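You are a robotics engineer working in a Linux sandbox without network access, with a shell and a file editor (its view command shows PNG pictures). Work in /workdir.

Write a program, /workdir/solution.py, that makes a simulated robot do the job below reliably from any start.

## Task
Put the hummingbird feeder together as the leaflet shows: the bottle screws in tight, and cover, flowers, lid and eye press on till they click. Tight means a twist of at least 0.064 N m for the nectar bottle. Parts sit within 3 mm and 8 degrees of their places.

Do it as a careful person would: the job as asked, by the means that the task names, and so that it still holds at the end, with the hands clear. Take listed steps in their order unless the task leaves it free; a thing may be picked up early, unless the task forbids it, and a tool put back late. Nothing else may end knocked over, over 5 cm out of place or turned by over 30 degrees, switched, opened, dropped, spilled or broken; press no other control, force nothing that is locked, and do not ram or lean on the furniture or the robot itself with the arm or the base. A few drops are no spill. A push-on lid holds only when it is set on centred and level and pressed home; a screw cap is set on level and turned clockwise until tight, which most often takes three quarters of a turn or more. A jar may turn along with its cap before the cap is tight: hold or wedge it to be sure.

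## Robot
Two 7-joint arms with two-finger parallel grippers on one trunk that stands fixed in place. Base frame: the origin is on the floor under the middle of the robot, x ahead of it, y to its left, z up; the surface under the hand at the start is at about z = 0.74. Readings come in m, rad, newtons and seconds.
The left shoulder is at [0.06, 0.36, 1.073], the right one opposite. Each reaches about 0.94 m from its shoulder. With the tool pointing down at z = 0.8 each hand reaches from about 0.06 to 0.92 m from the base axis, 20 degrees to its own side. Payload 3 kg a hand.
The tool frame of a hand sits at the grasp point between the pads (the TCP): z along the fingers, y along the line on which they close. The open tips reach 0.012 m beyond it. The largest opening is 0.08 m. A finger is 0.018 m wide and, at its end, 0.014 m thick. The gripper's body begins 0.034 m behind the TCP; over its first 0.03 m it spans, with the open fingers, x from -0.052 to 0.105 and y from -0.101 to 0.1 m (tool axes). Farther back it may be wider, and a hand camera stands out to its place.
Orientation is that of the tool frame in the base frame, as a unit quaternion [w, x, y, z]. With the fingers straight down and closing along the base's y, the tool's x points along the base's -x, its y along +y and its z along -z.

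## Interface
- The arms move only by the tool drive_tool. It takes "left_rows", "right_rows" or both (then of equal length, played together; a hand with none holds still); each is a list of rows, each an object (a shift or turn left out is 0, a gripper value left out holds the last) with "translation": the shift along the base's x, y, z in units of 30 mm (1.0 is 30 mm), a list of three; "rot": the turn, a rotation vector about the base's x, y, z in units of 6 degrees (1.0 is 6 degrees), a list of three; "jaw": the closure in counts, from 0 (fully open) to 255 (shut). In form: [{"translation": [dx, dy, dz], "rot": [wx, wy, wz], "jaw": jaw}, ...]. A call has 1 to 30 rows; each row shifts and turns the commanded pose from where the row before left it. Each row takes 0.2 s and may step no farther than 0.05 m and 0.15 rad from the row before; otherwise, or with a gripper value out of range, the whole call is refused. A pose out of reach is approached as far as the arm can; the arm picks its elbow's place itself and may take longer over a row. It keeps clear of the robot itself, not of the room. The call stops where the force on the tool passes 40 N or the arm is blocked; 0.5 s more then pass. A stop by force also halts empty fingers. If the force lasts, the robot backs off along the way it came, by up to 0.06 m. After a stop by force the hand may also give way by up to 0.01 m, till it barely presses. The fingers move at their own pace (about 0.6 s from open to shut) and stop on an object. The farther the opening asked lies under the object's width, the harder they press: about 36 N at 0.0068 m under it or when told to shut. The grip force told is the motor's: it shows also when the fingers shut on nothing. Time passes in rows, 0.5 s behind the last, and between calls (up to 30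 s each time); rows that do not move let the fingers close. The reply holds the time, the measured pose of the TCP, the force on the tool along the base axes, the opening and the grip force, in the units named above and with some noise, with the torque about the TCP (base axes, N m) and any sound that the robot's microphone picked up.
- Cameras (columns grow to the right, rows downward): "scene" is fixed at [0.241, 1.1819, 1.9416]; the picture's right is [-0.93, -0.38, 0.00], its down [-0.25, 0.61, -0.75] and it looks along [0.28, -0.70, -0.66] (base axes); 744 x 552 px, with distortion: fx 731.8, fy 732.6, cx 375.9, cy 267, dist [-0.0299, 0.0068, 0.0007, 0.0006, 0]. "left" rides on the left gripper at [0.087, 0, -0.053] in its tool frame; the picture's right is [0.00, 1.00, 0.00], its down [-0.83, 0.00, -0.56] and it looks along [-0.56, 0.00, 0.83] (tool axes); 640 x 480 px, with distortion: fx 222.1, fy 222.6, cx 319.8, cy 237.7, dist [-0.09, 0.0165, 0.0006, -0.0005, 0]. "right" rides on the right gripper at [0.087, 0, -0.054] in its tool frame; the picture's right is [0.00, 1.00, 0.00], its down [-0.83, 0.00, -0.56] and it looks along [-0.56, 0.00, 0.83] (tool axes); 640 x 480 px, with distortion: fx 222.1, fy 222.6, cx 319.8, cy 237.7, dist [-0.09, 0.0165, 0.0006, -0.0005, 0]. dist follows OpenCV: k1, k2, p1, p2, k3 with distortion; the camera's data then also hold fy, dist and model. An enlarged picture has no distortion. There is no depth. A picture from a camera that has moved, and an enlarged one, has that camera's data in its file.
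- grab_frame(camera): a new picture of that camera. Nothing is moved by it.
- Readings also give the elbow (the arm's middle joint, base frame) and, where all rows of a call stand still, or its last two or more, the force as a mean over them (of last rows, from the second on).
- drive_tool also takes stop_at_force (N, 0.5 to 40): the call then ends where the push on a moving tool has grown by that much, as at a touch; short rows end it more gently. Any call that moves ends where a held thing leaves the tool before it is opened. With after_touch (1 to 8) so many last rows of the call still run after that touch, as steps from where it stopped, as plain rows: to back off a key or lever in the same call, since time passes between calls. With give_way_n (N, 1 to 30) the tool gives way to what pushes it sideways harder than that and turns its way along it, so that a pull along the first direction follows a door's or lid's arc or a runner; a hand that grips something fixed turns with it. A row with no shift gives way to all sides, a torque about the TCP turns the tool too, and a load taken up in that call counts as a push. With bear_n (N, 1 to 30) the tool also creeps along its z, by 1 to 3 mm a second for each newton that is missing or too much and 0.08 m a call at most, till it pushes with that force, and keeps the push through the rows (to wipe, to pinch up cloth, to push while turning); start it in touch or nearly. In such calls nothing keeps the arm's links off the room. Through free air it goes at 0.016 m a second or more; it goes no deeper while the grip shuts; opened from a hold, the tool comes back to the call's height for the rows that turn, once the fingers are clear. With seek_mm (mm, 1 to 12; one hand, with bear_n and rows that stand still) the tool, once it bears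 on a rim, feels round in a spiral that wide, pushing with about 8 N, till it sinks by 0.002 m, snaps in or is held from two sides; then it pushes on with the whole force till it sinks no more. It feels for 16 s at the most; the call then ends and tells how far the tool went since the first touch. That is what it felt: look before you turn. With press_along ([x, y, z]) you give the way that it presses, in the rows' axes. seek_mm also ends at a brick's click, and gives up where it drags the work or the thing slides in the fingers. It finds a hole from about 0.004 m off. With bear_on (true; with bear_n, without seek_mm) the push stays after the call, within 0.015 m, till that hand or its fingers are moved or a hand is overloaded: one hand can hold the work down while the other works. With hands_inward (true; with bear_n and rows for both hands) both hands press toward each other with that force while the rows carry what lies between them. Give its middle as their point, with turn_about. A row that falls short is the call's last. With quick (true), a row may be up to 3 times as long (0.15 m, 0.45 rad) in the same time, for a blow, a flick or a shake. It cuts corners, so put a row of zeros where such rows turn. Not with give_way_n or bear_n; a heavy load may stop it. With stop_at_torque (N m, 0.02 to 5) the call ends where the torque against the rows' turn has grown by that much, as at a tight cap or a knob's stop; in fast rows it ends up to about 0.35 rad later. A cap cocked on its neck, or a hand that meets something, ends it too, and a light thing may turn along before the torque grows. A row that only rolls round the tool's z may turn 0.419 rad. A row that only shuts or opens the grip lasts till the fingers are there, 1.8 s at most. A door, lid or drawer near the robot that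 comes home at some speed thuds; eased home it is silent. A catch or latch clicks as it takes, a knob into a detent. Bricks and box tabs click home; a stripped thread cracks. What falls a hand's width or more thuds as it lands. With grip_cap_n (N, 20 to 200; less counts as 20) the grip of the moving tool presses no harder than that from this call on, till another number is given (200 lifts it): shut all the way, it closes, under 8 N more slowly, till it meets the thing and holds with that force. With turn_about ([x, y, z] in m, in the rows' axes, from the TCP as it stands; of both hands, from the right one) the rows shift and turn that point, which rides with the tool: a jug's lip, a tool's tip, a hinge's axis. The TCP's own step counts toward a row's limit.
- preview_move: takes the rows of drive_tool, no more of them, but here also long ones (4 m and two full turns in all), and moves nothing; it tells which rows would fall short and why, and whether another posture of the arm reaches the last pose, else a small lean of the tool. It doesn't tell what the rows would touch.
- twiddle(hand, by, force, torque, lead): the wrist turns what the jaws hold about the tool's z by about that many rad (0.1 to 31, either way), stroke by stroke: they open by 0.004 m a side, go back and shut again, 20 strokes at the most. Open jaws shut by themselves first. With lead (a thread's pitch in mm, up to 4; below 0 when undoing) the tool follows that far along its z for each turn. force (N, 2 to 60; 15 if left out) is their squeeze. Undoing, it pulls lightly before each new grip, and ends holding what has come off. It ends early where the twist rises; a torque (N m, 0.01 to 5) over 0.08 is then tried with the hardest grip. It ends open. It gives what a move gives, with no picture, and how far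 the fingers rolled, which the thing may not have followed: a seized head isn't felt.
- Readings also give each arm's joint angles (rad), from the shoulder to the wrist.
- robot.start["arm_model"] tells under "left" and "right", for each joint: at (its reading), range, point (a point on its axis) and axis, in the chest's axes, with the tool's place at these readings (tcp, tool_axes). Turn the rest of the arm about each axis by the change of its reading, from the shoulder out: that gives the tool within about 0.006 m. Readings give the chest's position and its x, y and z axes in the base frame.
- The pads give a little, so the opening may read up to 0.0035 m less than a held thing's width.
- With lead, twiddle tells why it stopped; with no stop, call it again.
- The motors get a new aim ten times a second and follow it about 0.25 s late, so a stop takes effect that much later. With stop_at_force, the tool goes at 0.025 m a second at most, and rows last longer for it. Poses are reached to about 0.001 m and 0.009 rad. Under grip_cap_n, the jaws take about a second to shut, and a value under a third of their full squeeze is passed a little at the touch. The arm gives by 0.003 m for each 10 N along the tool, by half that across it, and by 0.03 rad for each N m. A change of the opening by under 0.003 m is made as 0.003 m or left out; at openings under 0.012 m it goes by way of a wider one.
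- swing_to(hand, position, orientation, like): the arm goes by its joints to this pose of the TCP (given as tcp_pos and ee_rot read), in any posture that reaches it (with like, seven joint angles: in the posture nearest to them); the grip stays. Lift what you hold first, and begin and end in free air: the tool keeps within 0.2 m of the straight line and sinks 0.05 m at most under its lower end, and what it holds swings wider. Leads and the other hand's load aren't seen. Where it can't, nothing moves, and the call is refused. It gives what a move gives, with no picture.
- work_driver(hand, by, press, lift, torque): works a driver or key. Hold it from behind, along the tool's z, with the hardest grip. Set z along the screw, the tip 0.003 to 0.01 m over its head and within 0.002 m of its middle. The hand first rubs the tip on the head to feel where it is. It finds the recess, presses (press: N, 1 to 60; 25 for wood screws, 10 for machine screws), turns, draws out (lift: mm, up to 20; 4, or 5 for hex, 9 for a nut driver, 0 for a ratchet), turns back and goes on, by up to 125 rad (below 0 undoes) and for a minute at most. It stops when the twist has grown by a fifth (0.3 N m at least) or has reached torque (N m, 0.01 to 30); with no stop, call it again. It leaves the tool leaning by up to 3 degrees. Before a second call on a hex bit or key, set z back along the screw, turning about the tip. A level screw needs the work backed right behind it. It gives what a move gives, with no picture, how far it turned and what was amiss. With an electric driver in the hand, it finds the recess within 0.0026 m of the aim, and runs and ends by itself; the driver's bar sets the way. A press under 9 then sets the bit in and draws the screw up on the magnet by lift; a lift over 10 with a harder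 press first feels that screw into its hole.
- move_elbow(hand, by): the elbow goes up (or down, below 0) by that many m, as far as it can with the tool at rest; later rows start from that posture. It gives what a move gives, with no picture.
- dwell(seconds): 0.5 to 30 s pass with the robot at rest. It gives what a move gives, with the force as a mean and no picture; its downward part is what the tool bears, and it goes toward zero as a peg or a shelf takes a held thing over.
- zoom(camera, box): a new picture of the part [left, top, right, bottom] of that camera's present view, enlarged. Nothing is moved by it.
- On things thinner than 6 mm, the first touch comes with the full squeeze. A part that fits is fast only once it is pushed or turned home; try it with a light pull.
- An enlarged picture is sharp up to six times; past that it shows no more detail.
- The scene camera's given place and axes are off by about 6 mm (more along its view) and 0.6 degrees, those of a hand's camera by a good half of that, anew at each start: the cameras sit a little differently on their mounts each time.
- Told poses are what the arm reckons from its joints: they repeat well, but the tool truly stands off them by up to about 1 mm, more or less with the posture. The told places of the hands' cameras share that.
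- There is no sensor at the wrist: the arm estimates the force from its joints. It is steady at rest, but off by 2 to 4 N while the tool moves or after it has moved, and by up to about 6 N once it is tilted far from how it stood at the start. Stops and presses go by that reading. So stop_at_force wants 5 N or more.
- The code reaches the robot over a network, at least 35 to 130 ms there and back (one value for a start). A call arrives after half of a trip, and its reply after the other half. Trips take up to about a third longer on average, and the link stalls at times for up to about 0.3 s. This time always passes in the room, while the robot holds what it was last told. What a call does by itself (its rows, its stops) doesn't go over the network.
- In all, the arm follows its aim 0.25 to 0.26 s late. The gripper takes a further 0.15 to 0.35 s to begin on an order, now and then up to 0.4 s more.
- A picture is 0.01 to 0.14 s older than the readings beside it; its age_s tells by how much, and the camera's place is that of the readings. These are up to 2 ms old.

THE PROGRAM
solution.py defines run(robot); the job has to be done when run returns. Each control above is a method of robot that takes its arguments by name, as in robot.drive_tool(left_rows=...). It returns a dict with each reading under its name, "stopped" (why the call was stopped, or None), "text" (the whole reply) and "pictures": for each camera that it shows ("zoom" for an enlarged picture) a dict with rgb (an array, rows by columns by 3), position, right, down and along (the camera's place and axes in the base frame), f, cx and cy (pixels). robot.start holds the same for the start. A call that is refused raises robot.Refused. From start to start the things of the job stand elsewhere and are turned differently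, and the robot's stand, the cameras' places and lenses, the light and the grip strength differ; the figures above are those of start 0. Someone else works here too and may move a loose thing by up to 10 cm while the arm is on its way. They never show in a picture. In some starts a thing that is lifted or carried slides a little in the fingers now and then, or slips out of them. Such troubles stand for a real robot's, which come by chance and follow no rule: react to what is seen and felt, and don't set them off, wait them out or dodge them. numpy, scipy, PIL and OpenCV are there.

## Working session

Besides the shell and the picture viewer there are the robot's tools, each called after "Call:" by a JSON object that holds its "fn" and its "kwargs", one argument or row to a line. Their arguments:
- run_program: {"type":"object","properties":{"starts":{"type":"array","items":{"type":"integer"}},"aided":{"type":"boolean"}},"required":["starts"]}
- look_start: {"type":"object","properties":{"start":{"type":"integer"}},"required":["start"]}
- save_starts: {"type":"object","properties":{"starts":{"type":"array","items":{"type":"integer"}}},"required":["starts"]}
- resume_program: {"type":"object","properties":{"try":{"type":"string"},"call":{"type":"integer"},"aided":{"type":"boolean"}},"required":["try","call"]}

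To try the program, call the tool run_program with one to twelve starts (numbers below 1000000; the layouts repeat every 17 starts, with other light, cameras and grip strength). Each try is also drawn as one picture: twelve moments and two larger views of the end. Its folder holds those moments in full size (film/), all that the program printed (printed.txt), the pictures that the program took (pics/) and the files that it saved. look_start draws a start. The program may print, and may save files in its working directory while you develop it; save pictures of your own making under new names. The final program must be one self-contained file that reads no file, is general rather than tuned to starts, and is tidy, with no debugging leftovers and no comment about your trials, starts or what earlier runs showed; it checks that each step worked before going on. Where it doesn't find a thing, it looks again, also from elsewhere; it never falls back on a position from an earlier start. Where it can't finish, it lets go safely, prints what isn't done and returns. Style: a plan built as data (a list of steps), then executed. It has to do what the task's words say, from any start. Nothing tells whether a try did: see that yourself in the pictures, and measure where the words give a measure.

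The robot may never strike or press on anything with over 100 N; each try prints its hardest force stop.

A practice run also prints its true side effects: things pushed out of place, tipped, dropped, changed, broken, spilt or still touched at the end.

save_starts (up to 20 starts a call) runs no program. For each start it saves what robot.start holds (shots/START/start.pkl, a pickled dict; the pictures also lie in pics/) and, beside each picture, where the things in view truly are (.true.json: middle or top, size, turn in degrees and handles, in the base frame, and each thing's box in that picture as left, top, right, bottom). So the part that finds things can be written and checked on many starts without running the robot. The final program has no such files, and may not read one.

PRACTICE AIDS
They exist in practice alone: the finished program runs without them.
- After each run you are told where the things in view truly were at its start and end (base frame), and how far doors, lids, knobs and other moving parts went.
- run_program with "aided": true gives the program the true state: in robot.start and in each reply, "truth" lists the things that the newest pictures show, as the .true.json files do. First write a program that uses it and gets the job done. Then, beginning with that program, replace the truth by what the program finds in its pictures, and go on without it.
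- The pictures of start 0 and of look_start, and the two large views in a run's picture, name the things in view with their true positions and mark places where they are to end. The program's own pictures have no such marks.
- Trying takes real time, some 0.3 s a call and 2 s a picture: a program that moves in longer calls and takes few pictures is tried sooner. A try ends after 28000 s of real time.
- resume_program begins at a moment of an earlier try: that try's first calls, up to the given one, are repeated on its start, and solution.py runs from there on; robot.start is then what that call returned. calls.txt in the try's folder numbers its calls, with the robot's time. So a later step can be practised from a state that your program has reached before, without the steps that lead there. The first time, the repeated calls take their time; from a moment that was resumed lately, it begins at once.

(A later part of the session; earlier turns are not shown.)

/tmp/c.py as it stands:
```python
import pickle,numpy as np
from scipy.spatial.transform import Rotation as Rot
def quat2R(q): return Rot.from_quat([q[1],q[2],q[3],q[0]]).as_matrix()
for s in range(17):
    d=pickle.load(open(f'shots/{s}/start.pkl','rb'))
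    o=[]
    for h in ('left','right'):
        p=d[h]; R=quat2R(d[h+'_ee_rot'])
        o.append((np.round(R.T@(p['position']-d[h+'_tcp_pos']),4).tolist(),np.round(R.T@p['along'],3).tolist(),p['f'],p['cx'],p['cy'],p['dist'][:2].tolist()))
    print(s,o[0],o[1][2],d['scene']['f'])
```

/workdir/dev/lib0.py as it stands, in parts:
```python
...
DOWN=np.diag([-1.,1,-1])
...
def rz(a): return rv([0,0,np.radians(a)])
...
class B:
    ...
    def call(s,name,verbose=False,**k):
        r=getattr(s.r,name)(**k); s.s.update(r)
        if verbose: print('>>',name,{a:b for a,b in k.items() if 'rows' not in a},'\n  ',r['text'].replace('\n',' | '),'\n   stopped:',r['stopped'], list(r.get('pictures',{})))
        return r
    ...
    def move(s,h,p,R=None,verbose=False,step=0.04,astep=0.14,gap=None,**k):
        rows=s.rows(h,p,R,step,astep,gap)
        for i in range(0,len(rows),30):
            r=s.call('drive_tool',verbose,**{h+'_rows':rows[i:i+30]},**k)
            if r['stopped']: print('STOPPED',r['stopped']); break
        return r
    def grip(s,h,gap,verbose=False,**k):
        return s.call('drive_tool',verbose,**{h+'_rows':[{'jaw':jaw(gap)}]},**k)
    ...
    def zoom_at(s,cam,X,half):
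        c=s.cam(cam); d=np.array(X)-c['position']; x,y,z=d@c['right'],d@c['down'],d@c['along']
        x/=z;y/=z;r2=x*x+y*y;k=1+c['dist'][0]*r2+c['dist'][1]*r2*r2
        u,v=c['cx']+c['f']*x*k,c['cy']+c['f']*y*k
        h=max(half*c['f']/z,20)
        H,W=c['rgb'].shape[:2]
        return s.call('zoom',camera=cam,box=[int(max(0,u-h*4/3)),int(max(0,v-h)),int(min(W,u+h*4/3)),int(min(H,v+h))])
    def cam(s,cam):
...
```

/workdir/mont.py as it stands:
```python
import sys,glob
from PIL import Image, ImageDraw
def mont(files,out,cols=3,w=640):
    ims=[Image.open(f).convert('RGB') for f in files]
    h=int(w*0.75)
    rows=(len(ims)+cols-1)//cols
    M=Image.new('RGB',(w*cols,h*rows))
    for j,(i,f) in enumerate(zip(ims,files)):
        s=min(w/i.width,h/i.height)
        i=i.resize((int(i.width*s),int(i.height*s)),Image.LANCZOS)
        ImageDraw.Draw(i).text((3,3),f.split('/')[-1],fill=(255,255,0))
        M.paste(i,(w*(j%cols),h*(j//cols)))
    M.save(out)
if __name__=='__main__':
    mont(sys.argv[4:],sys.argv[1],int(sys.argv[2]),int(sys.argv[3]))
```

```bash
cd /workdir; sed -i "s/p=d\[h\];/p=d['pictures'][h];/; s/d\['scene'\]/d['pictures']['scene']/" /tmp/c.py; python3 /tmp/c.py; d=runs/004_start4; f=($(ls $d/pics/*zoom.png)); python3 mont.py /tmp/a.png 4 500 ${f[0]} ${f[1]} ${f[3]} ${f[4]} ${f[10]} ${f[16]} ${f[18]} ${f[20]} ${f[22]} ${f[24]} ${f[26]} ${f[28]};  python3 mont.py /tmp/b.png 4 500 ${f[@]:30:12}
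```

```text
0 ([0.0868, 0.0006, -0.0533], [-0.563, 0.0, 0.826], 222.1, 319.8, 237.7, [-0.09, 0.0165]) 222.1 731.8
1 ([0.0855, 0.001, -0.0519], [-0.562, 0.001, 0.827], 222.1, 319.8, 237.7, [-0.09, 0.0165]) 222.1 714.8
2 ([0.087, -0.0002, -0.0534], [-0.561, -0.0, 0.828], 222.1, 319.8, 237.7, [-0.09, 0.0165]) 222.1 731.8
3 ([0.0872, -0.0003, -0.0539], [-0.564, -0.001, 0.825], 222.1, 319.8, 237.7, [-0.09, 0.0165]) 222.1 662.2
4 ([0.0856, -0.0003, -0.0537], [-0.563, 0.002, 0.826], 222.1, 319.8, 237.7, [-0.09, 0.0165]) 222.1 731.8
5 ([0.0863, 0.0009, -0.0537], [-0.562, -0.001, 0.827], 222.1, 319.8, 237.7, [-0.09, 0.0165]) 222.1 597.5
6 ([0.0866, -0.0004, -0.0534], [-0.564, 0.001, 0.826], 222.1, 319.8, 237.7, [-0.09, 0.0165]) 222.1 577.7
7 ([0.0865, -0.0006, -0.0537], [-0.562, 0.001, 0.827], 222.1, 319.8, 237.7, [-0.09, 0.0165]) 222.1 648.2
8 ([0.0871, 0.0001, -0.0535], [-0.562, -0.0, 0.827], 222.1, 319.8, 237.7, [-0.09, 0.0165]) 222.1 670.3
9 ([0.0861, -0.0008, -0.0537], [-0.563, -0.002, 0.826], 222.1, 319.8, 237.7, [-0.09, 0.0165]) 222.1 619.8
10 ([0.0861, 0.0008, -0.0536], [-0.564, 0.001, 0.826], 222.1, 319.8, 237.7, [-0.09, 0.0165]) 222.1 582.1
11 ([0.0862, 0.0006, -0.0537], [-0.563, 0.001, 0.827], 222.1, 319.8, 237.7, [-0.09, 0.0165]) 222.1 436.4
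12 ([0.0865, -0.0005, -0.054], [-0.563, -0.0, 0.826], 222.1, 319.8, 237.7, [-0.09, 0.0165]) 222.1 555.4
13 ([0.0859, -0.0001, -0.0535], [-0.562, 0.0, 0.827], 222.1, 319.8, 237.7, [-0.09, 0.0165]) 222.1 673.3
14 ([0.087, -0.0004, -0.0537], [-0.561, -0.001, 0.828], 222.1, 319.8, 237.7, [-0.09, 0.0165]) 222.1 731.8
15 ([0.0871, 0.0004, -0.0535], [-0.562, 0.0, 0.827], 222.1, 319.8, 237.7, [-0.09, 0.0165]) 222.1 581.0
16 ([0.086, 0.0004, -0.0535], [-0.562, 0.0, 0.827], 222.1, 319.8, 237.7, [-0.09, 0.0165]) 222.1 731.8
```

View /tmp/a.png

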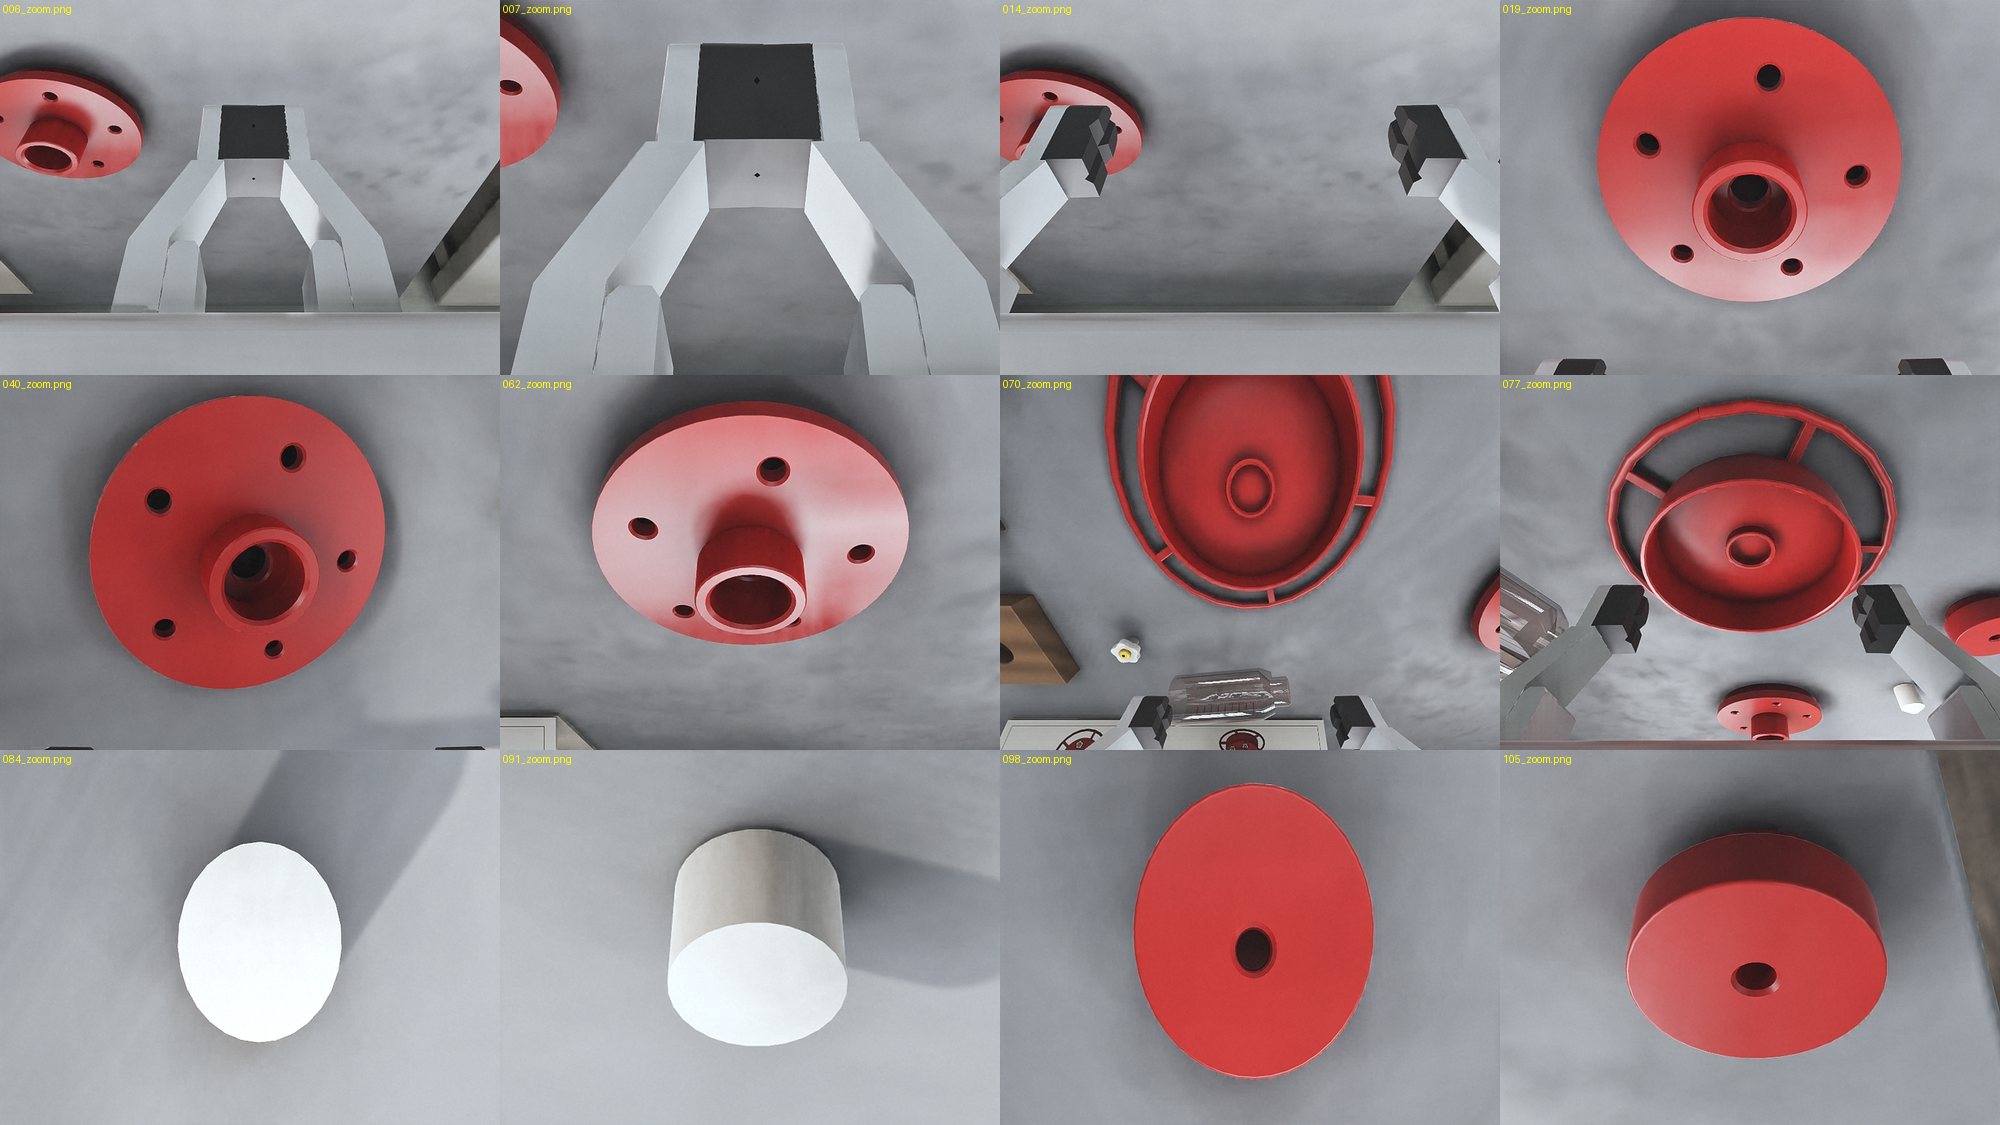

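View /tmp/b.png

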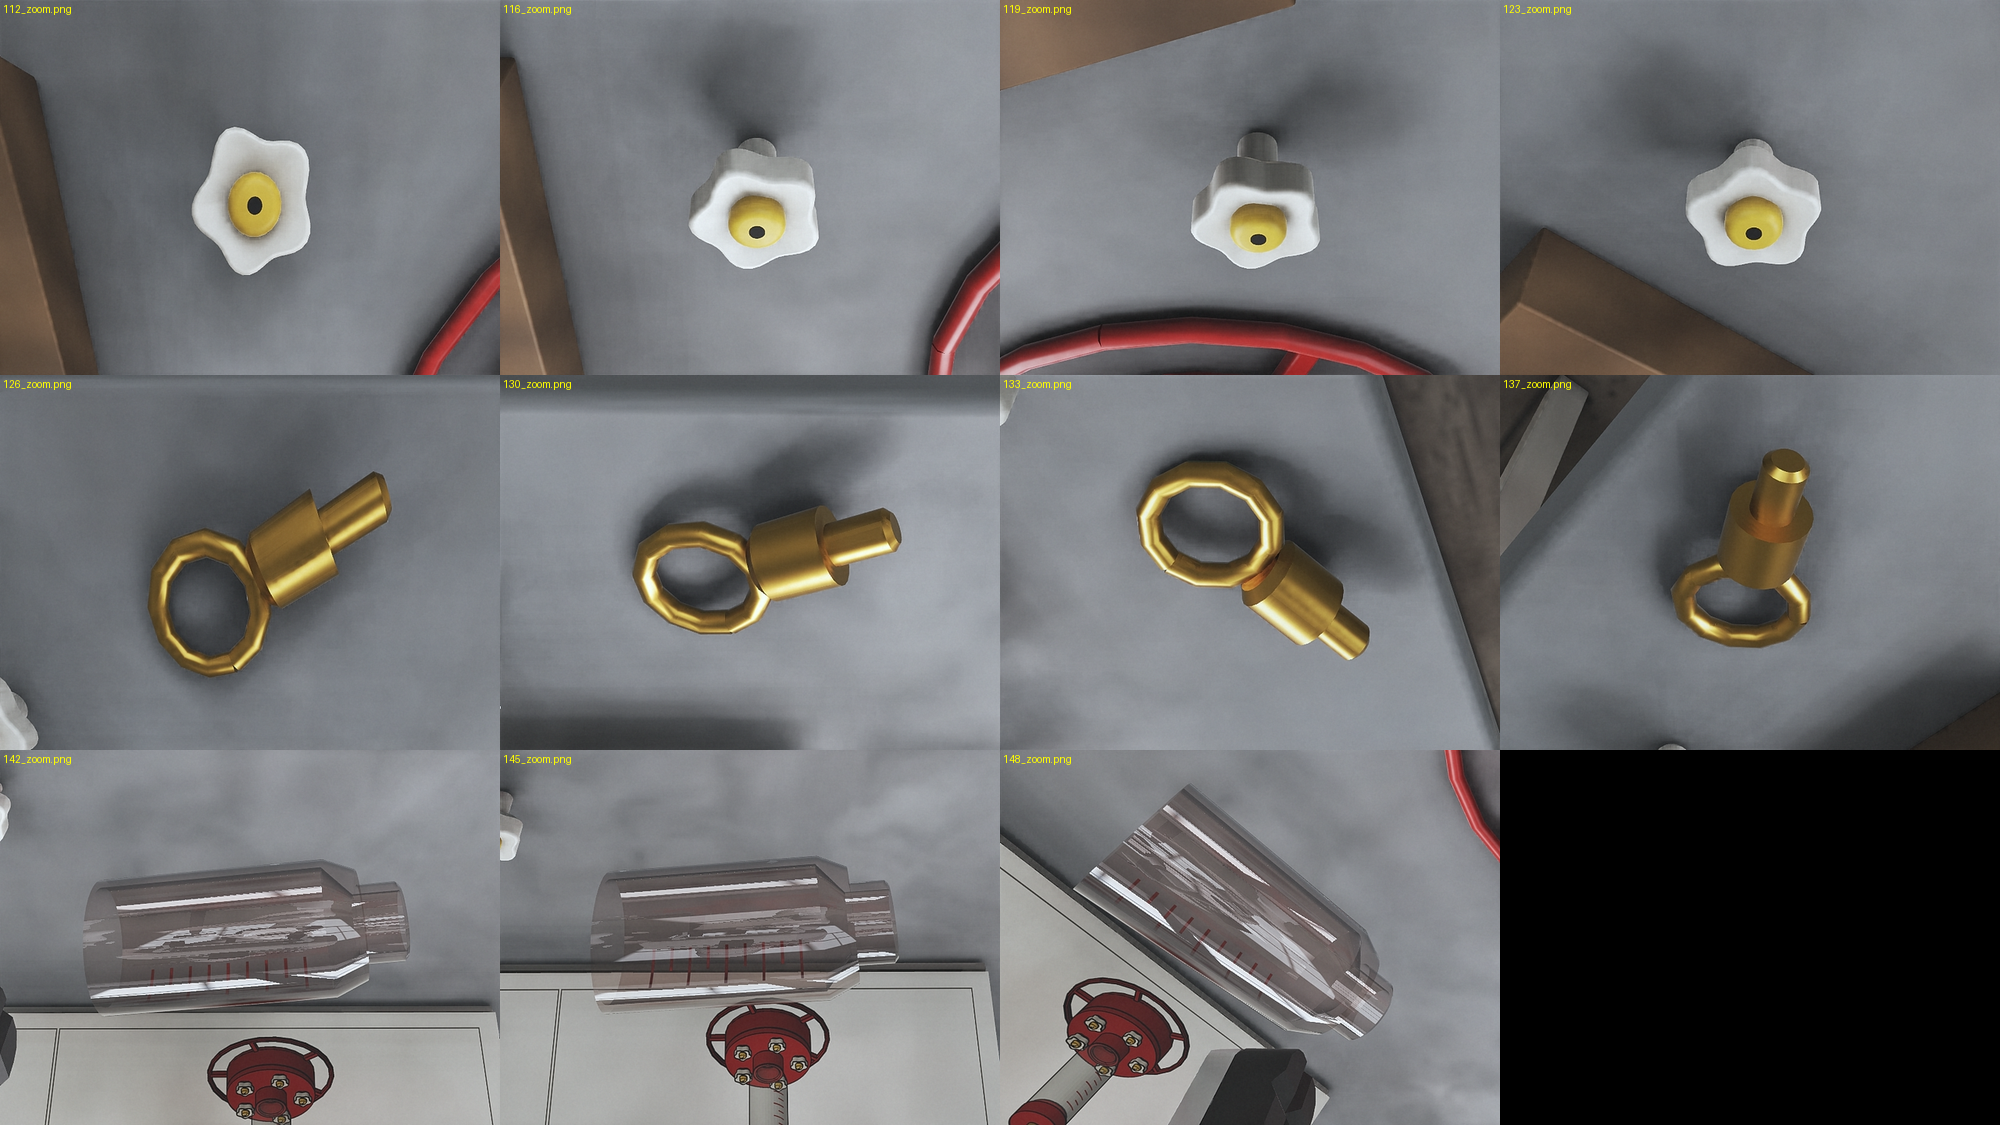

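```bash
cd /workdir; cat > dev/meas.py <<'E'
import pickle,numpy as np,cv2
from scipy.spatial.transform import Rotation as Rot
from scipy.optimize import least_squares
def quat2R(q): return Rot.from_quat([q[1],q[2],q[3],q[0]]).as_matrix()
def rv(v): return Rot.from_rotvec(np.array(v,float)).as_matrix()
class V:
    def __init__(s,d):
        p=d['pic']; s.d=d; s.img=p['rgb'].astype(np.float32); s.f,s.cx,s.cy=p['f'],p['cx'],p['cy']
        s.blur=cv2.GaussianBlur(s.img,(0,0),0.8)
        s.R0=np.array([p['right'],p['down'],p['along']]).T; u,_,vt=np.linalg.svd(s.R0); s.R0=u@vt; s.t0=np.array(p['position'])
        s.Rt=quat2R(np.array(d['rot'])); s.tt=np.array(d['tcp'])
        s.set(np.zeros(6))
    def set(s,c):  # c: shift (tool axes, m), turn (camera axes)
        s.R=s.R0@rv(c[3:6]); s.t=s.t0+s.Rt@c[:3]
    def proj(s,P):
        q=(P-s.t)@s.R; return np.stack([s.cx+s.f*q[...,0]/q[...,2],s.cy+s.f*q[...,1]/q[...,2]],-1)
    def ray(s,u,v): return s.R@np.array([(u-s.cx)/s.f,(v-s.cy)/s.f,1])
    def onz(s,u,v,z): d=s.ray(u,v); return s.t+d*(z-s.t[2])/d[2]
def search(v,uv,n,rng,minmag=4):
    k=np.arange(-rng-1,rng+1.01,0.5,dtype=np.float32)
    X=(uv[:,None,:]+k[None,:,None]*n[:,None,:]).astype(np.float32)
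    S=cv2.remap(v.blur,X[...,0],X[...,1],cv2.INTER_LINEAR,borderMode=cv2.BORDER_REPLICATE)
    G=np.linalg.norm(S[:,2:]-S[:,:-2],axis=2); kk=k[1:-1]
    W=G*np.exp(-0.5*(kk/(rng*0.8))**2)
    j=np.clip(W[:,1:-1].argmax(1)+1,1,len(kk)-2); i=np.arange(len(uv))
    a,b,c=G[i,j-1],G[i,j],G[i,j+1]
    ok=(b>=a)&(b>=c)&(b>minmag)&(uv[:,0]>3)&(uv[:,1]>3)&(uv[:,0]<v.img.shape[1]-4)&(uv[:,1]<v.img.shape[0]-4)
    off=kk[j]+0.5*0.5*(a-c)/np.where(abs(a-2*b+c)>1e-6,a-2*b+c,-1)
    return off,ok,b
def fit(views,x0,gen,prior,rngs,show=None):
    """gen(x,i,view)->P,T,vis (fixed count)"""
    x=x0.copy()
    for rng in rngs:
        cs=[]
        for i,v in enumerate(views):
            P,T,vis=gen(x,i,v,True); uv=v.proj(P); t=v.proj(P+1e-4*T)-uv; t/=np.linalg.norm(t,axis=1)[:,None]+1e-12
            n=np.stack([-t[:,1],t[:,0]],1); off,ok,mag=search(v,uv,n,rng); ok&=vis
            cs.append((ok,n[ok],(uv+n*off[:,None])[ok]))
        def res(x):
            r=[]
            for i,(v,(ok,n,q)) in enumerate(zip(views,cs)):
                P=gen(x,i,v,False)[0]; r.append(((v.proj(P[ok])-q)*n).sum(1))
            r=np.concatenate(r); sc=max(rng/6,0.5)
            return np.concatenate([np.sign(r)*sc*np.sqrt(np.log1p((r/sc)**2)),(x-x0)/prior])
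        o=least_squares(res,x,x_scale=np.minimum(prior,1e-3),max_nfev=12); x=o.x
    print('median res',np.median(abs(o.fun[:-len(x)])),len(o.fun))
    if show:
        ims=[]
        for i,v in enumerate(views):
            P,T,vis=gen(x,i,v,True); im=v.img.astype(np.uint8).copy()
            for p in v.proj(P[vis]): cv2.circle(im,(int(p[0]*16),int(p[1]*16)),14,(0,255,0),-1,cv2.LINE_AA,4)
            ims.append(cv2.resize(im,(640,480)))
        ims=ims[:6]
        while len(ims)%3: ims.append(ims[0]*0)
        cv2.imwrite(show,np.vstack([np.hstack(ims[i:i+3]) for i in range(0,len(ims),3)])[...,::-1])
    return x
def circle(r,z,n=60,c=(0,0)):
    a=np.arange(n)*2*np.pi/n
    return np.stack([c[0]+r*np.cos(a),c[1]+r*np.sin(a),np.full(n,z)],1),np.stack([-np.sin(a),np.cos(a),0*a],1)
def visible(P,cam,inside,L=0.1):
    d=cam-P; d/=np.linalg.norm(d,axis=1)[:,None]
    s=np.geomspace(0.0008,L,60)
    return ~inside(P[:,None]+d[:,None]*s[None,:,None]).any(1)
def lathe_inside(prof):
    prof=np.array(prof); res=1e-4; z0=prof[:,1].min()
    M=np.zeros((int((prof[:,1].max()-z0)/res)+3,int(prof[:,0].max()/res)+3),np.uint8)
    cv2.fillPoly(M,[np.round((prof-[0,z0-res])/res).astype(np.int32)],1)
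    M=cv2.erode(M,np.ones((3,3)),borderValue=1); M[0]=0;M[-1]=0;M[:,-1]=0
    def f(Q):
        r=np.clip((np.hypot(Q[...,0],Q[...,1])/res).astype(int),0,M.shape[1]-1); z=np.clip(((Q[...,2]-z0)/res+1).astype(int),0,M.shape[0]-1)
        return M[z,r]>0
    return f
def limbs(r0,z0,r1,z1,cam,n=8):
    k=(r1-r0)/(z1-z0); rho=np.hypot(cam[0],cam[1]); c=np.clip((r0+k*(cam[2]-z0))/rho,-1,1)
    a0=np.arctan2(cam[1],cam[0]); s=(np.arange(n)+.5)/n; P=[];T=[]
    for sg in (1,-1):
        a=a0+sg*np.arccos(c); r=r0+s*(r1-r0)
        P.append(np.stack([r*np.cos(a),r*np.sin(a),z0+s*(z1-z0)],1)); T.append(np.tile([k*np.cos(a),k*np.sin(a),1],(n,1)))
    return np.vstack(P),np.vstack(T)
def cat(L): return np.vstack([l[0] for l in L]),np.vstack([l[1] for l in L])
E
cat > dev/m1.py <<'E'
from meas import *
D=pickle.load(open('../runs/004_start4/data.pkl','rb'))
vs=[V(d) for d in D if d['tag']=='cover']
names='x y ztop yaw R thick Rcol hcol Rcolin rh Rh'.split()
x0=np.array([0]*6+[0.768,0.411,0.754,np.radians(99),0.06,0.006,0.0195,0.02,0.0165,0.004,0.043])
pr=np.array([.004]*3+[.01]*3+[.002]*3+[.1]+[.002]*7)
def gen(x,i,v,full):
    v.set(x[:6]); X,Y,Z,yaw,R,th,Rc,hc,Ri,rh,Rh=x[6:]
    L=[circle(R,0,100),circle(R,-th,100),circle(Rc,hc,40),circle(Ri,hc,40)]
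    for k in range(5): a=yaw+k*2*np.pi/5; L.append(circle(rh,-0.0008,16,(Rh*np.cos(a),Rh*np.sin(a))))
    P,T=cat(L); o=np.array([X,Y,Z]); vis=None
    if full: vis=visible(P,v.t-o,lathe_inside([(0,-th),(R,-th),(R,-0.0012),(Rc,-0.0012),(Rc,hc),(Ri,hc),(Ri,0),(0,0)]))
    return P+o,T,vis
fit(vs,x0,gen,pr*1e-4,[2],'/tmp/a.png')
E
cd dev; python3 m1.py
```

```text
median res 0.45865166799535223 1179
```

View /tmp/a.png

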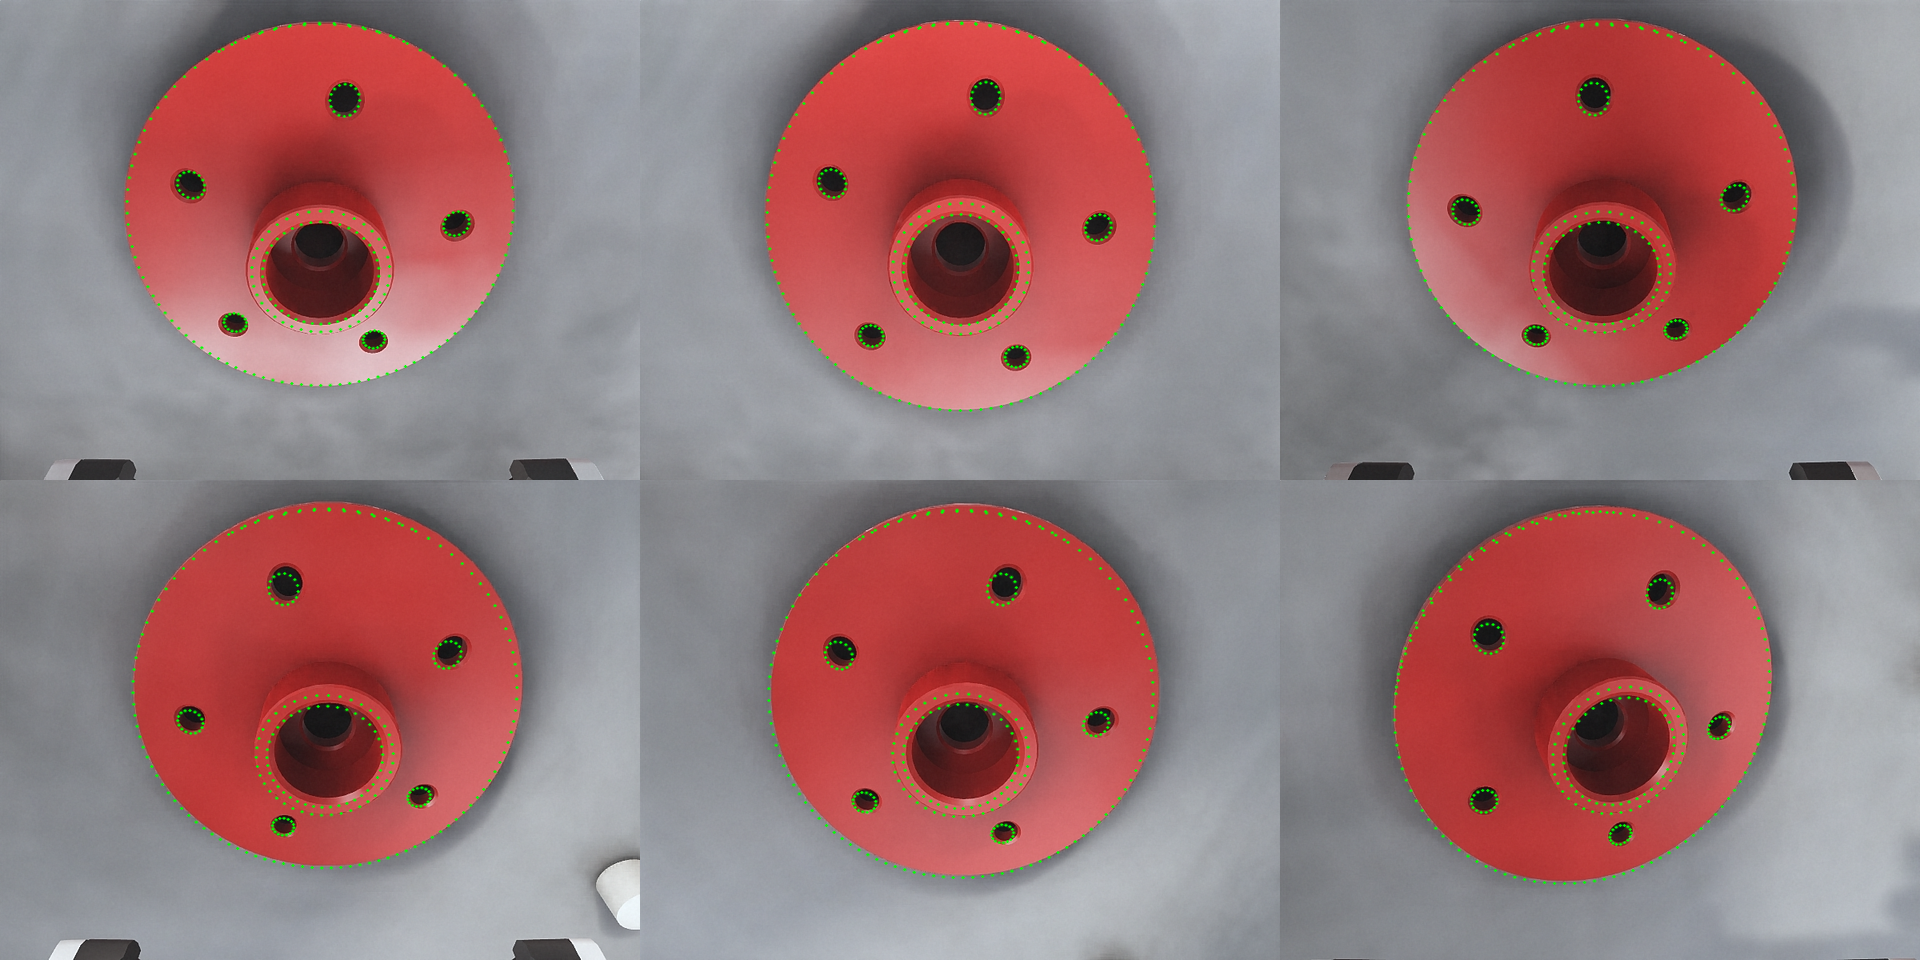

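```bash
cd /workdir/dev; cat > m1.py <<'E'
from meas import *
np.set_printoptions(precision=2,suppress=True,linewidth=150)
D=pickle.load(open('../runs/004_start4/data.pkl','rb'))
vs=[V(d) for d in D if d['tag']=='cover']
names='x y ztop yaw R thick Rcol hcol Rcolin rh Rh ch Rin2 ch2'.split()
x0=np.array([0]*6+[0.768,0.411,0.755,np.radians(99),0.06,0.007,0.0205,0.019,0.016,0.004,0.043,0.001,0.0148,0.0012]+[0]*(3*len(vs)))
pr=np.array([.004]*3+[.01]*3+[.002]*3+[.1]+[.002]*10+[1e-6]*(3*len(vs)))
def gen(x,i,v,full):
    v.set(x[:6]); X,Y,Z,yaw,R,th,Rc,hc,Ri,rh,Rh,ch,Ri2,ch2=x[6:20]
    L=[circle(R,0,100),circle(R,-th,100),circle(Rc,hc,40),circle(Ri,hc,40),circle(Ri2,hc-ch2,40)]
    for k in range(5): a=yaw+k*2*np.pi/5; L.append(circle(rh,-ch,16,(Rh*np.cos(a),Rh*np.sin(a)))); L.append(circle(rh+ch,0,16,(Rh*np.cos(a),Rh*np.sin(a))))
    P,T=cat(L); o=np.array([X,Y,Z])+x[20+3*i:23+3*i]; vis=None
    if full:
        ins=lathe_inside([(0,-th),(R,-th),(R,-0.0012),(Rc,-0.0012),(Rc,hc),(Ri,hc),(Ri2,hc-ch2),(Ri2,0),(0,0)])
        vis=visible(P,v.t-o,ins)
    return P+o,T,vis
x=fit(vs,x0,gen,pr,[12,8,5,3,2])
print(x[:6]*1000,dict(zip(names,np.round(x[6:20]*1000,2).tolist())))
pr[20:]=3e-4
x=fit(vs,x,gen,pr,[3,2,2],'/tmp/a.png')
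print(x[:6]*1000,dict(zip(names,np.round(x[6:20]*1000,2).tolist())));print(x[20:].reshape(-1,3).T*1000)
np.save('cal4.npy',x[:6])
E
time python3 m1.py
```

```text
median res 0.3008175870171923 3850
[-0.21 -1.4   1.65 -6.03  3.85 -2.53] {'x': 768.47, 'y': 410.15, 'ztop': 754.02, 'yaw': 1729.7, 'R': 59.78, 'thick': -0.14, 'Rcol': 20.71, 'hcol': 18.12, 'Rcolin': 15.3, 'rh': 3.63, 'Rh': 42.75, 'ch': 0.53, 'Rin2': 15.33, 'ch2': 0.2}
median res 0.18085602959297808 4962
[-0.4  -1.19  1.16 -4.06  2.18 -0.53] {'x': 768.45, 'y': 410.14, 'ztop': 753.95, 'yaw': 1727.18, 'R': 59.9, 'thick': -0.23, 'Rcol': 20.69, 'hcol': 18.39, 'Rcolin': 15.32, 'rh': 4.14, 'Rh': 42.82, 'ch': 0.06, 'Rin2': 15.33, 'ch2': 0.15}
[[-0.1  -0.16 -0.2  -0.04 -0.02  0.07  0.11 -0.02  0.06  0.24 -0.02 -0.11  0.24 -0.04]
 [-0.28 -0.12  0.22  0.04  0.16  0.14  0.01 -0.01 -0.08 -0.11 -0.03  0.04 -0.03  0.06]
 [ 0.24  0.17 -0.01  0.1  -0.01 -0.32 -0.06 -0.05 -0.08 -0.01  0.33  0.   -0.05 -0.25]]
real	0m29.393s
user	0m38.698s
sys	0m0.217s
```

View /tmp/a.png

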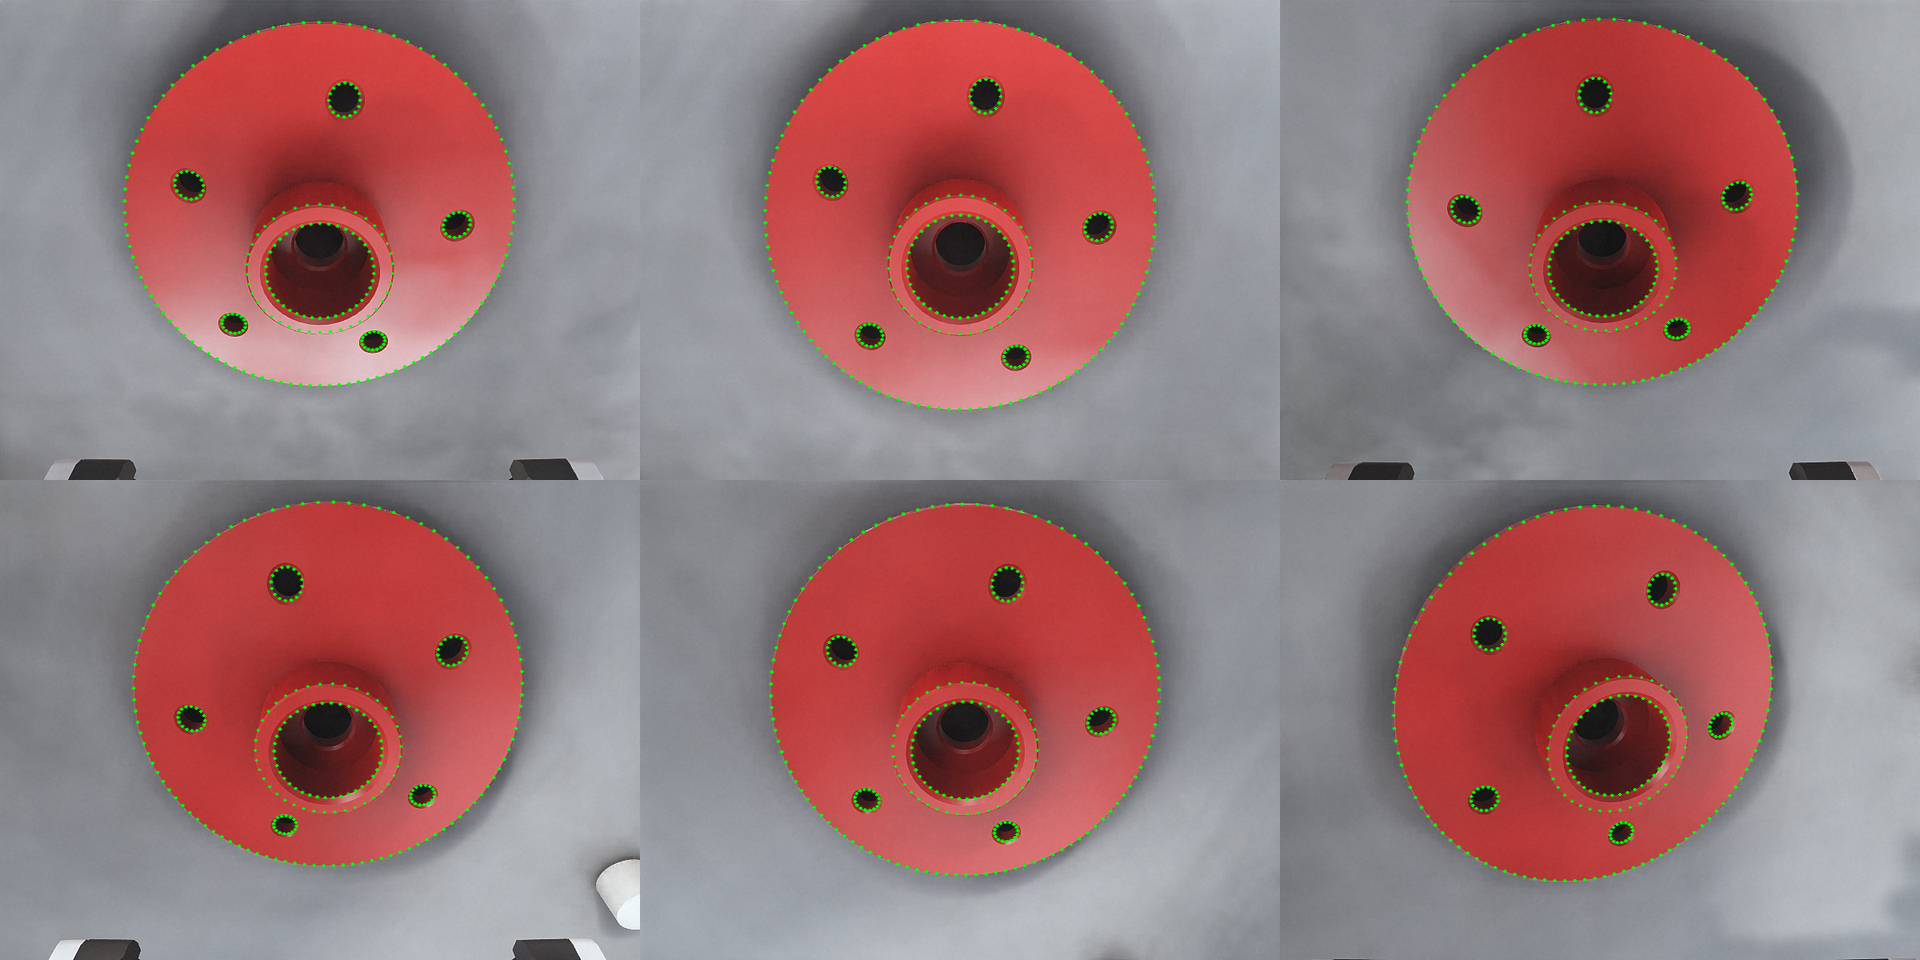

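```bash
cd /workdir/dev; cat > m2.py <<'E'
from meas import *
from scipy.ndimage import maximum_filter
np.set_printoptions(precision=2,suppress=True,linewidth=150)
D=pickle.load(open('../runs/004_start4/data.pkl','rb'))
def views(tag):
    vs=[V(d) for d in D if d['tag']==tag]
    for v in vs: v.set(np.load('cal4.npy'))
    return vs
def hough(vs,o,Rm,rs,zs,n=48,cap=8):
    A=np.zeros((len(zs),len(rs)))
    a=np.arange(n)*2*np.pi/n; e=np.stack([np.cos(a),np.sin(a),0*a],1)@Rm.T; t=np.stack([-np.sin(a),np.cos(a),0*a],1)@Rm.T
    for v in vs:
        gx=cv2.Sobel(v.blur,cv2.CV_32F,1,0)/8; gy=cv2.Sobel(v.blur,cv2.CV_32F,0,1)/8
        for j,z in enumerate(zs):
            P=o+rs[:,None,None]*e[None]+z*Rm[:,2]; uv=v.proj(P).astype(np.float32); tt=v.proj(P+1e-4*t)-uv; tt/=np.linalg.norm(tt,axis=2)[...,None]
            X=cv2.remap(gx,uv[...,0],uv[...,1],cv2.INTER_LINEAR);Y=cv2.remap(gy,uv[...,0],uv[...,1],cv2.INTER_LINEAR)
            g=np.linalg.norm(-X*tt[...,1:2]+Y*tt[...,0:1],axis=2)
            A[j]+=np.minimum(g,cap).mean(1)
    A/=len(vs)
    pk=(A==maximum_filter(A,(9,7)))
    L=sorted([(A[j,i],rs[i]*1000,zs[j]*1000) for j,i in zip(*np.nonzero(pk))],reverse=True)[:14]
    print('  '.join('(r%.1f z%.1f: %.1f)'%(r,z,s) for s,r,z in L))
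    return A
def centre(vs,c,r,z):
    def gen(x,i,v,full):
        P,T=circle(x[2],x[3],100); return P+[x[0],x[1],0],T,np.ones(100,bool)
    x=fit(vs,np.array([c[0],c[1],r,z]),gen,np.array([.002,.002,.001,.001]),[10,6,3,2]); print(x*1000); return np.array([x[0],x[1],0.74])
if __name__=='__main__':
  I=np.eye(3); out=[]
  for tag,c,r,z,R,H in (('cover',(.7684,.4101),.06,.754,.063,.038),('feeder basin',(.699,.156),.0575,.768,.09,.032),('float valve',(.614,.415),.0115,.763,.015,.026),('bottle lid',(.558,.285),.027,.763,.03,.026),('feeder flower',(.637,.025),.0015,.764,.015,.027)):
    print(tag); vs=views(tag); o=centre(vs,c,r,z)
    A=hough(vs,o,I,np.arange(0.001,R,0.0002),np.arange(-0.002,H,0.0002))
    A=np.clip(A/A.max()*255,0,255).astype(np.uint8)[::-1]; out.append(cv2.copyMakeBorder(A,210-len(A),0,0,10,cv2.BORDER_CONSTANT))
  cv2.imwrite('/tmp/a.png',cv2.resize(np.hstack(out),None,fx=1.7,fy=1.7))
E
time python3 m2.py
```

```text
cover
median res 0.21759181009798137 988
[768.46 410.17  59.86 754.21]
(r60.0 z14.6: 8.0)  (r60.0 z14.4: 8.0)  (r60.0 z14.2: 8.0)  (r60.0 z14.0: 8.0)  (r59.8 z14.8: 8.0)  (r59.8 z14.6: 8.0)  (r59.8 z14.4: 8.0)  (r59.8 z14.2: 8.0)  (r59.8 z14.0: 8.0)  (r15.4 z32.2: 8.0)  (r15.4 z32.0: 8.0)  (r15.4 z31.8: 8.0)  (r15.4 z31.6: 8.0)  (r15.2 z32.2: 8.0)
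feeder basin
median res 0.3223552824469179 203
[699.11 156.56  58.59 766.4 ]
(r14.0 z9.8: 7.7)  (r13.8 z8.8: 7.7)  (r58.6 z25.6: 7.2)  (r9.0 z3.2: 7.1)  (r11.4 z2.8: 7.0)  (r13.2 z0.2: 7.0)  (r13.6 z-2.0: 7.0)  (r9.4 z0.4: 7.0)  (r82.2 z8.6: 6.7)  (r81.4 z6.6: 6.7)  (r83.4 z7.2: 6.7)  (r85.0 z3.8: 6.7)  (r83.0 z10.2: 6.7)  (r80.2 z10.8: 6.7)
float valve
median res 0.32184186538947196 211
[614.95 414.77  11.65 758.85]
(r11.6 z18.6: 6.7)  (r13.0 z2.6: 4.0)  (r12.8 z4.6: 3.8)  (r13.2 z0.2: 3.5)  (r11.6 z0.4: 3.4)  (r12.4 z8.8: 3.2)  (r12.6 z7.6: 3.2)  (r13.4 z-2.0: 3.2)  (r12.2 z11.4: 3.1)  (r11.0 z25.8: 2.6)  (r14.8 z12.6: 1.6)  (r2.8 z4.4: 1.5)  (r14.8 z9.2: 1.5)  (r1.0 z1.6: 1.3)
bottle lid
median res 0.3704258972799819 234
[558.18 284.5   26.55 762.67]
(r26.6 z22.8: 7.9)  (r4.2 z21.8: 7.8)  (r5.2 z23.0: 6.6)  (r28.4 z13.6: 3.8)  (r28.8 z11.6: 3.5)  (r29.4 z7.8: 3.1)  (r26.8 z8.6: 3.1)  (r4.2 z11.4: 3.0)  (r4.8 z-2.0: 2.9)  (r4.8 z2.4: 2.7)  (r4.4 z5.4: 2.6)  (r5.6 z13.8: 2.6)  (r4.4 z7.4: 2.5)  (r6.2 z-0.8: 2.3)
feeder flower
median res 0.2509059356075268 255
[637.38  24.64   1.46 763.94]
(r1.2 z24.0: 7.3)  (r5.4 z22.2: 7.2)  (r5.6 z20.0: 6.7)  (r1.2 z14.0: 5.8)  (r1.0 z12.4: 5.4)  (r6.4 z7.0: 4.8)  (r1.2 z26.4: 4.8)  (r4.0 z0.8: 4.8)  (r6.0 z13.8: 4.5)  (r1.2 z21.6: 4.5)  (r11.0 z21.6: 4.4)  (r6.0 z25.4: 4.4)  (r4.8 z10.8: 4.3)  (r1.8 z18.2: 4.3)
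real	0m6.771s
user	0m6.751s
sys	0m0.204s
```

View /tmp/a.png

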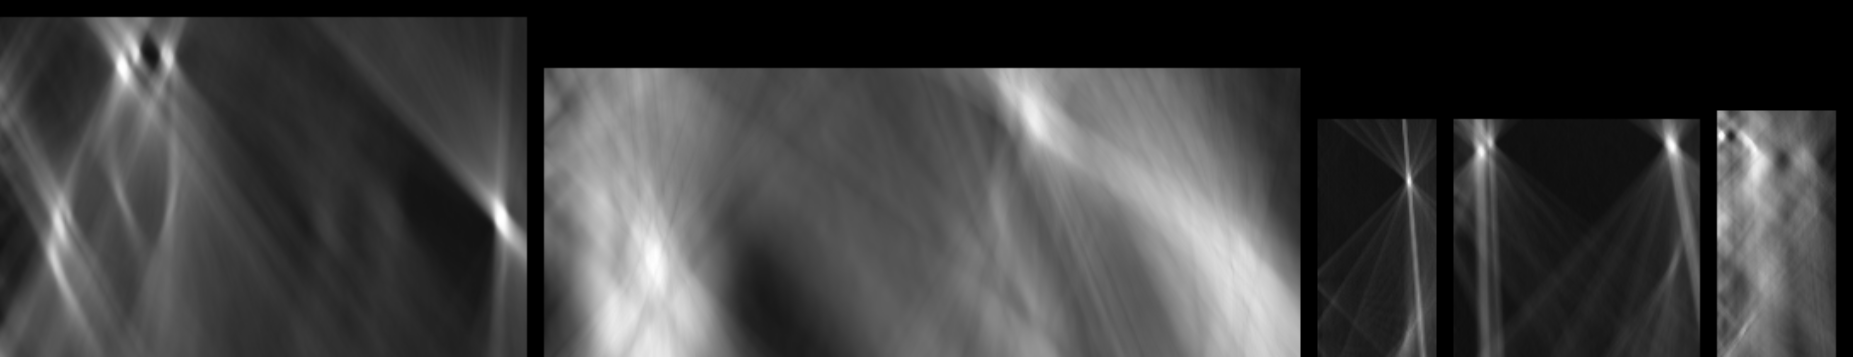

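```bash
cd /workdir; cat >> dev/lib0.py <<'E'
    def say(s,tag,h,r):
        keep=[l for l in r['text'].split('\n') if not (l.startswith(('left','right','chest','clock')))]
        print(f"[{tag}] t={s.s['clock']} p={s.s[h+'_tcp_pos']} F={s.s[h+'_wrist_force']} M={s.s[h+'_ft_torque']} gap={s.s[h+'_finger_gap']} g={s.s[h+'_grip_force']} stop={r['stopped']}",keep, [k for k in r if not k.startswith(('left','right','chest','clock','text','stopped','truth','pictures'))])
    def tr(s,*names):
        r=s.call('grab_frame',camera='scene')
        print('   truth:',[(t['name'].split()[-1],t['centre'],t['yaw'],t['tilt']) for t in r['truth'] if any(n in t['name'] for n in names)])
    def still(s,h,n,**k):
        return s.call('drive_tool',**{h+'_rows':[{'translation':[0,0,0]}]*n},**k)
E
cat > dev/e3.py <<'E'
def run(robot):
    b=B(robot); b.cam('left'); h='left'
    basin=np.array([.6991,.1566,.74]); Z=np.array([0,0,1.])
    def obs(z=0.03,half=0.06): b.zoom_at('right',basin+Z*z,half)
    b.move('right',[0.66,-0.06,0.86],rz(80)@rv([0,np.radians(-25),0])@DOWN)
    b.move('right',[0.66,-0.06,0.80])
    obs(0.01,0.08)
    v=np.array([.615,.4148,.74])
    b.move(h,v+Z*0.08,DOWN,gap=0.04); b.move(h,v+Z*0.018,DOWN)
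    b.say('grip valve',h,b.grip(h,0)); b.move(h,v+Z*0.07); b.move(h,basin+Z*0.07); obs(0.06,0.03)
    b.call('zoom',camera=h,box=[250,280,390,385])
    b.move(h,basin+Z*0.035)
    b.say('valve down',h,b.move(h,basin+Z*0.012,step=0.002,stop_at_force=5)); b.say('open',h,b.grip(h,0.035)); b.move(h,basin+Z*0.09); obs(0.02,0.05); b.tr('valve','basin')
    c=np.array([.76845,.41015,.74]); R=rz(0)@DOWN
    b.move(h,c+Z*0.09,R,gap=0.06); b.move(h,c+Z*0.030,R)
    b.say('grip cover',h,b.grip(h,0)); b.move(h,c+Z*0.10); b.move(h,basin+Z*0.10); obs(0.08,0.07)
    b.call('zoom',camera=h,box=[160,200,480,440])
    b.move(h,basin+Z*0.07)
    b.say('cover down',h,b.move(h,basin+Z*0.04,step=0.002,stop_at_force=5)); obs(0.03,0.06); b.tr('cover','basin')
    for f in (10,15,20,25,30):
        b.say(f'bear {f}',h,b.still(h,5,bear_n=f))
    obs(0.03,0.06); b.tr('cover','basin')
    b.say('open',h,b.grip(h,0.06)); b.move(h,basin+Z*0.12); obs(0.03,0.06)
    f=np.array([.6374,.0246,.74]); R=rz(7+18)@DOWN
    b.move('right',[0.66,-0.12,0.86])
    b.move(h,f+Z*0.09,R,gap=0.04); b.move(h,f+Z*0.025,R)
    b.say('grip flower',h,b.grip(h,0)); b.move(h,f+Z*0.09); b.call('zoom',camera=h,box=[266,290,374,370])
    a=np.radians(99+72); hole=basin+0.043*np.array([np.cos(a),np.sin(a),0]); R=rz(99+72-180)@DOWN
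    b.move(h,hole+Z*0.09,R); b.move('right',[0.66,-0.06,0.80]); b.move(h,hole+Z*0.065,R); b.call('zoom',camera=h,box=[250,260,390,365]);obs(0.04,0.06)
    b.say('flower down',h,b.move(h,hole+Z*0.04,step=0.002,stop_at_force=5)); obs(0.04,0.06)
    for f in (8,12,16,20,25):
        b.say(f'bear {f}',h,b.still(h,5,bear_n=f))
    b.say('open',h,b.grip(h,0.032)); b.move(h,hole+Z*0.12); obs(0.03,0.06); b.tr('flower','basin')
E
cat dev/lib0.py dev/e3.py > solution.py
```

```text
(no output)
```

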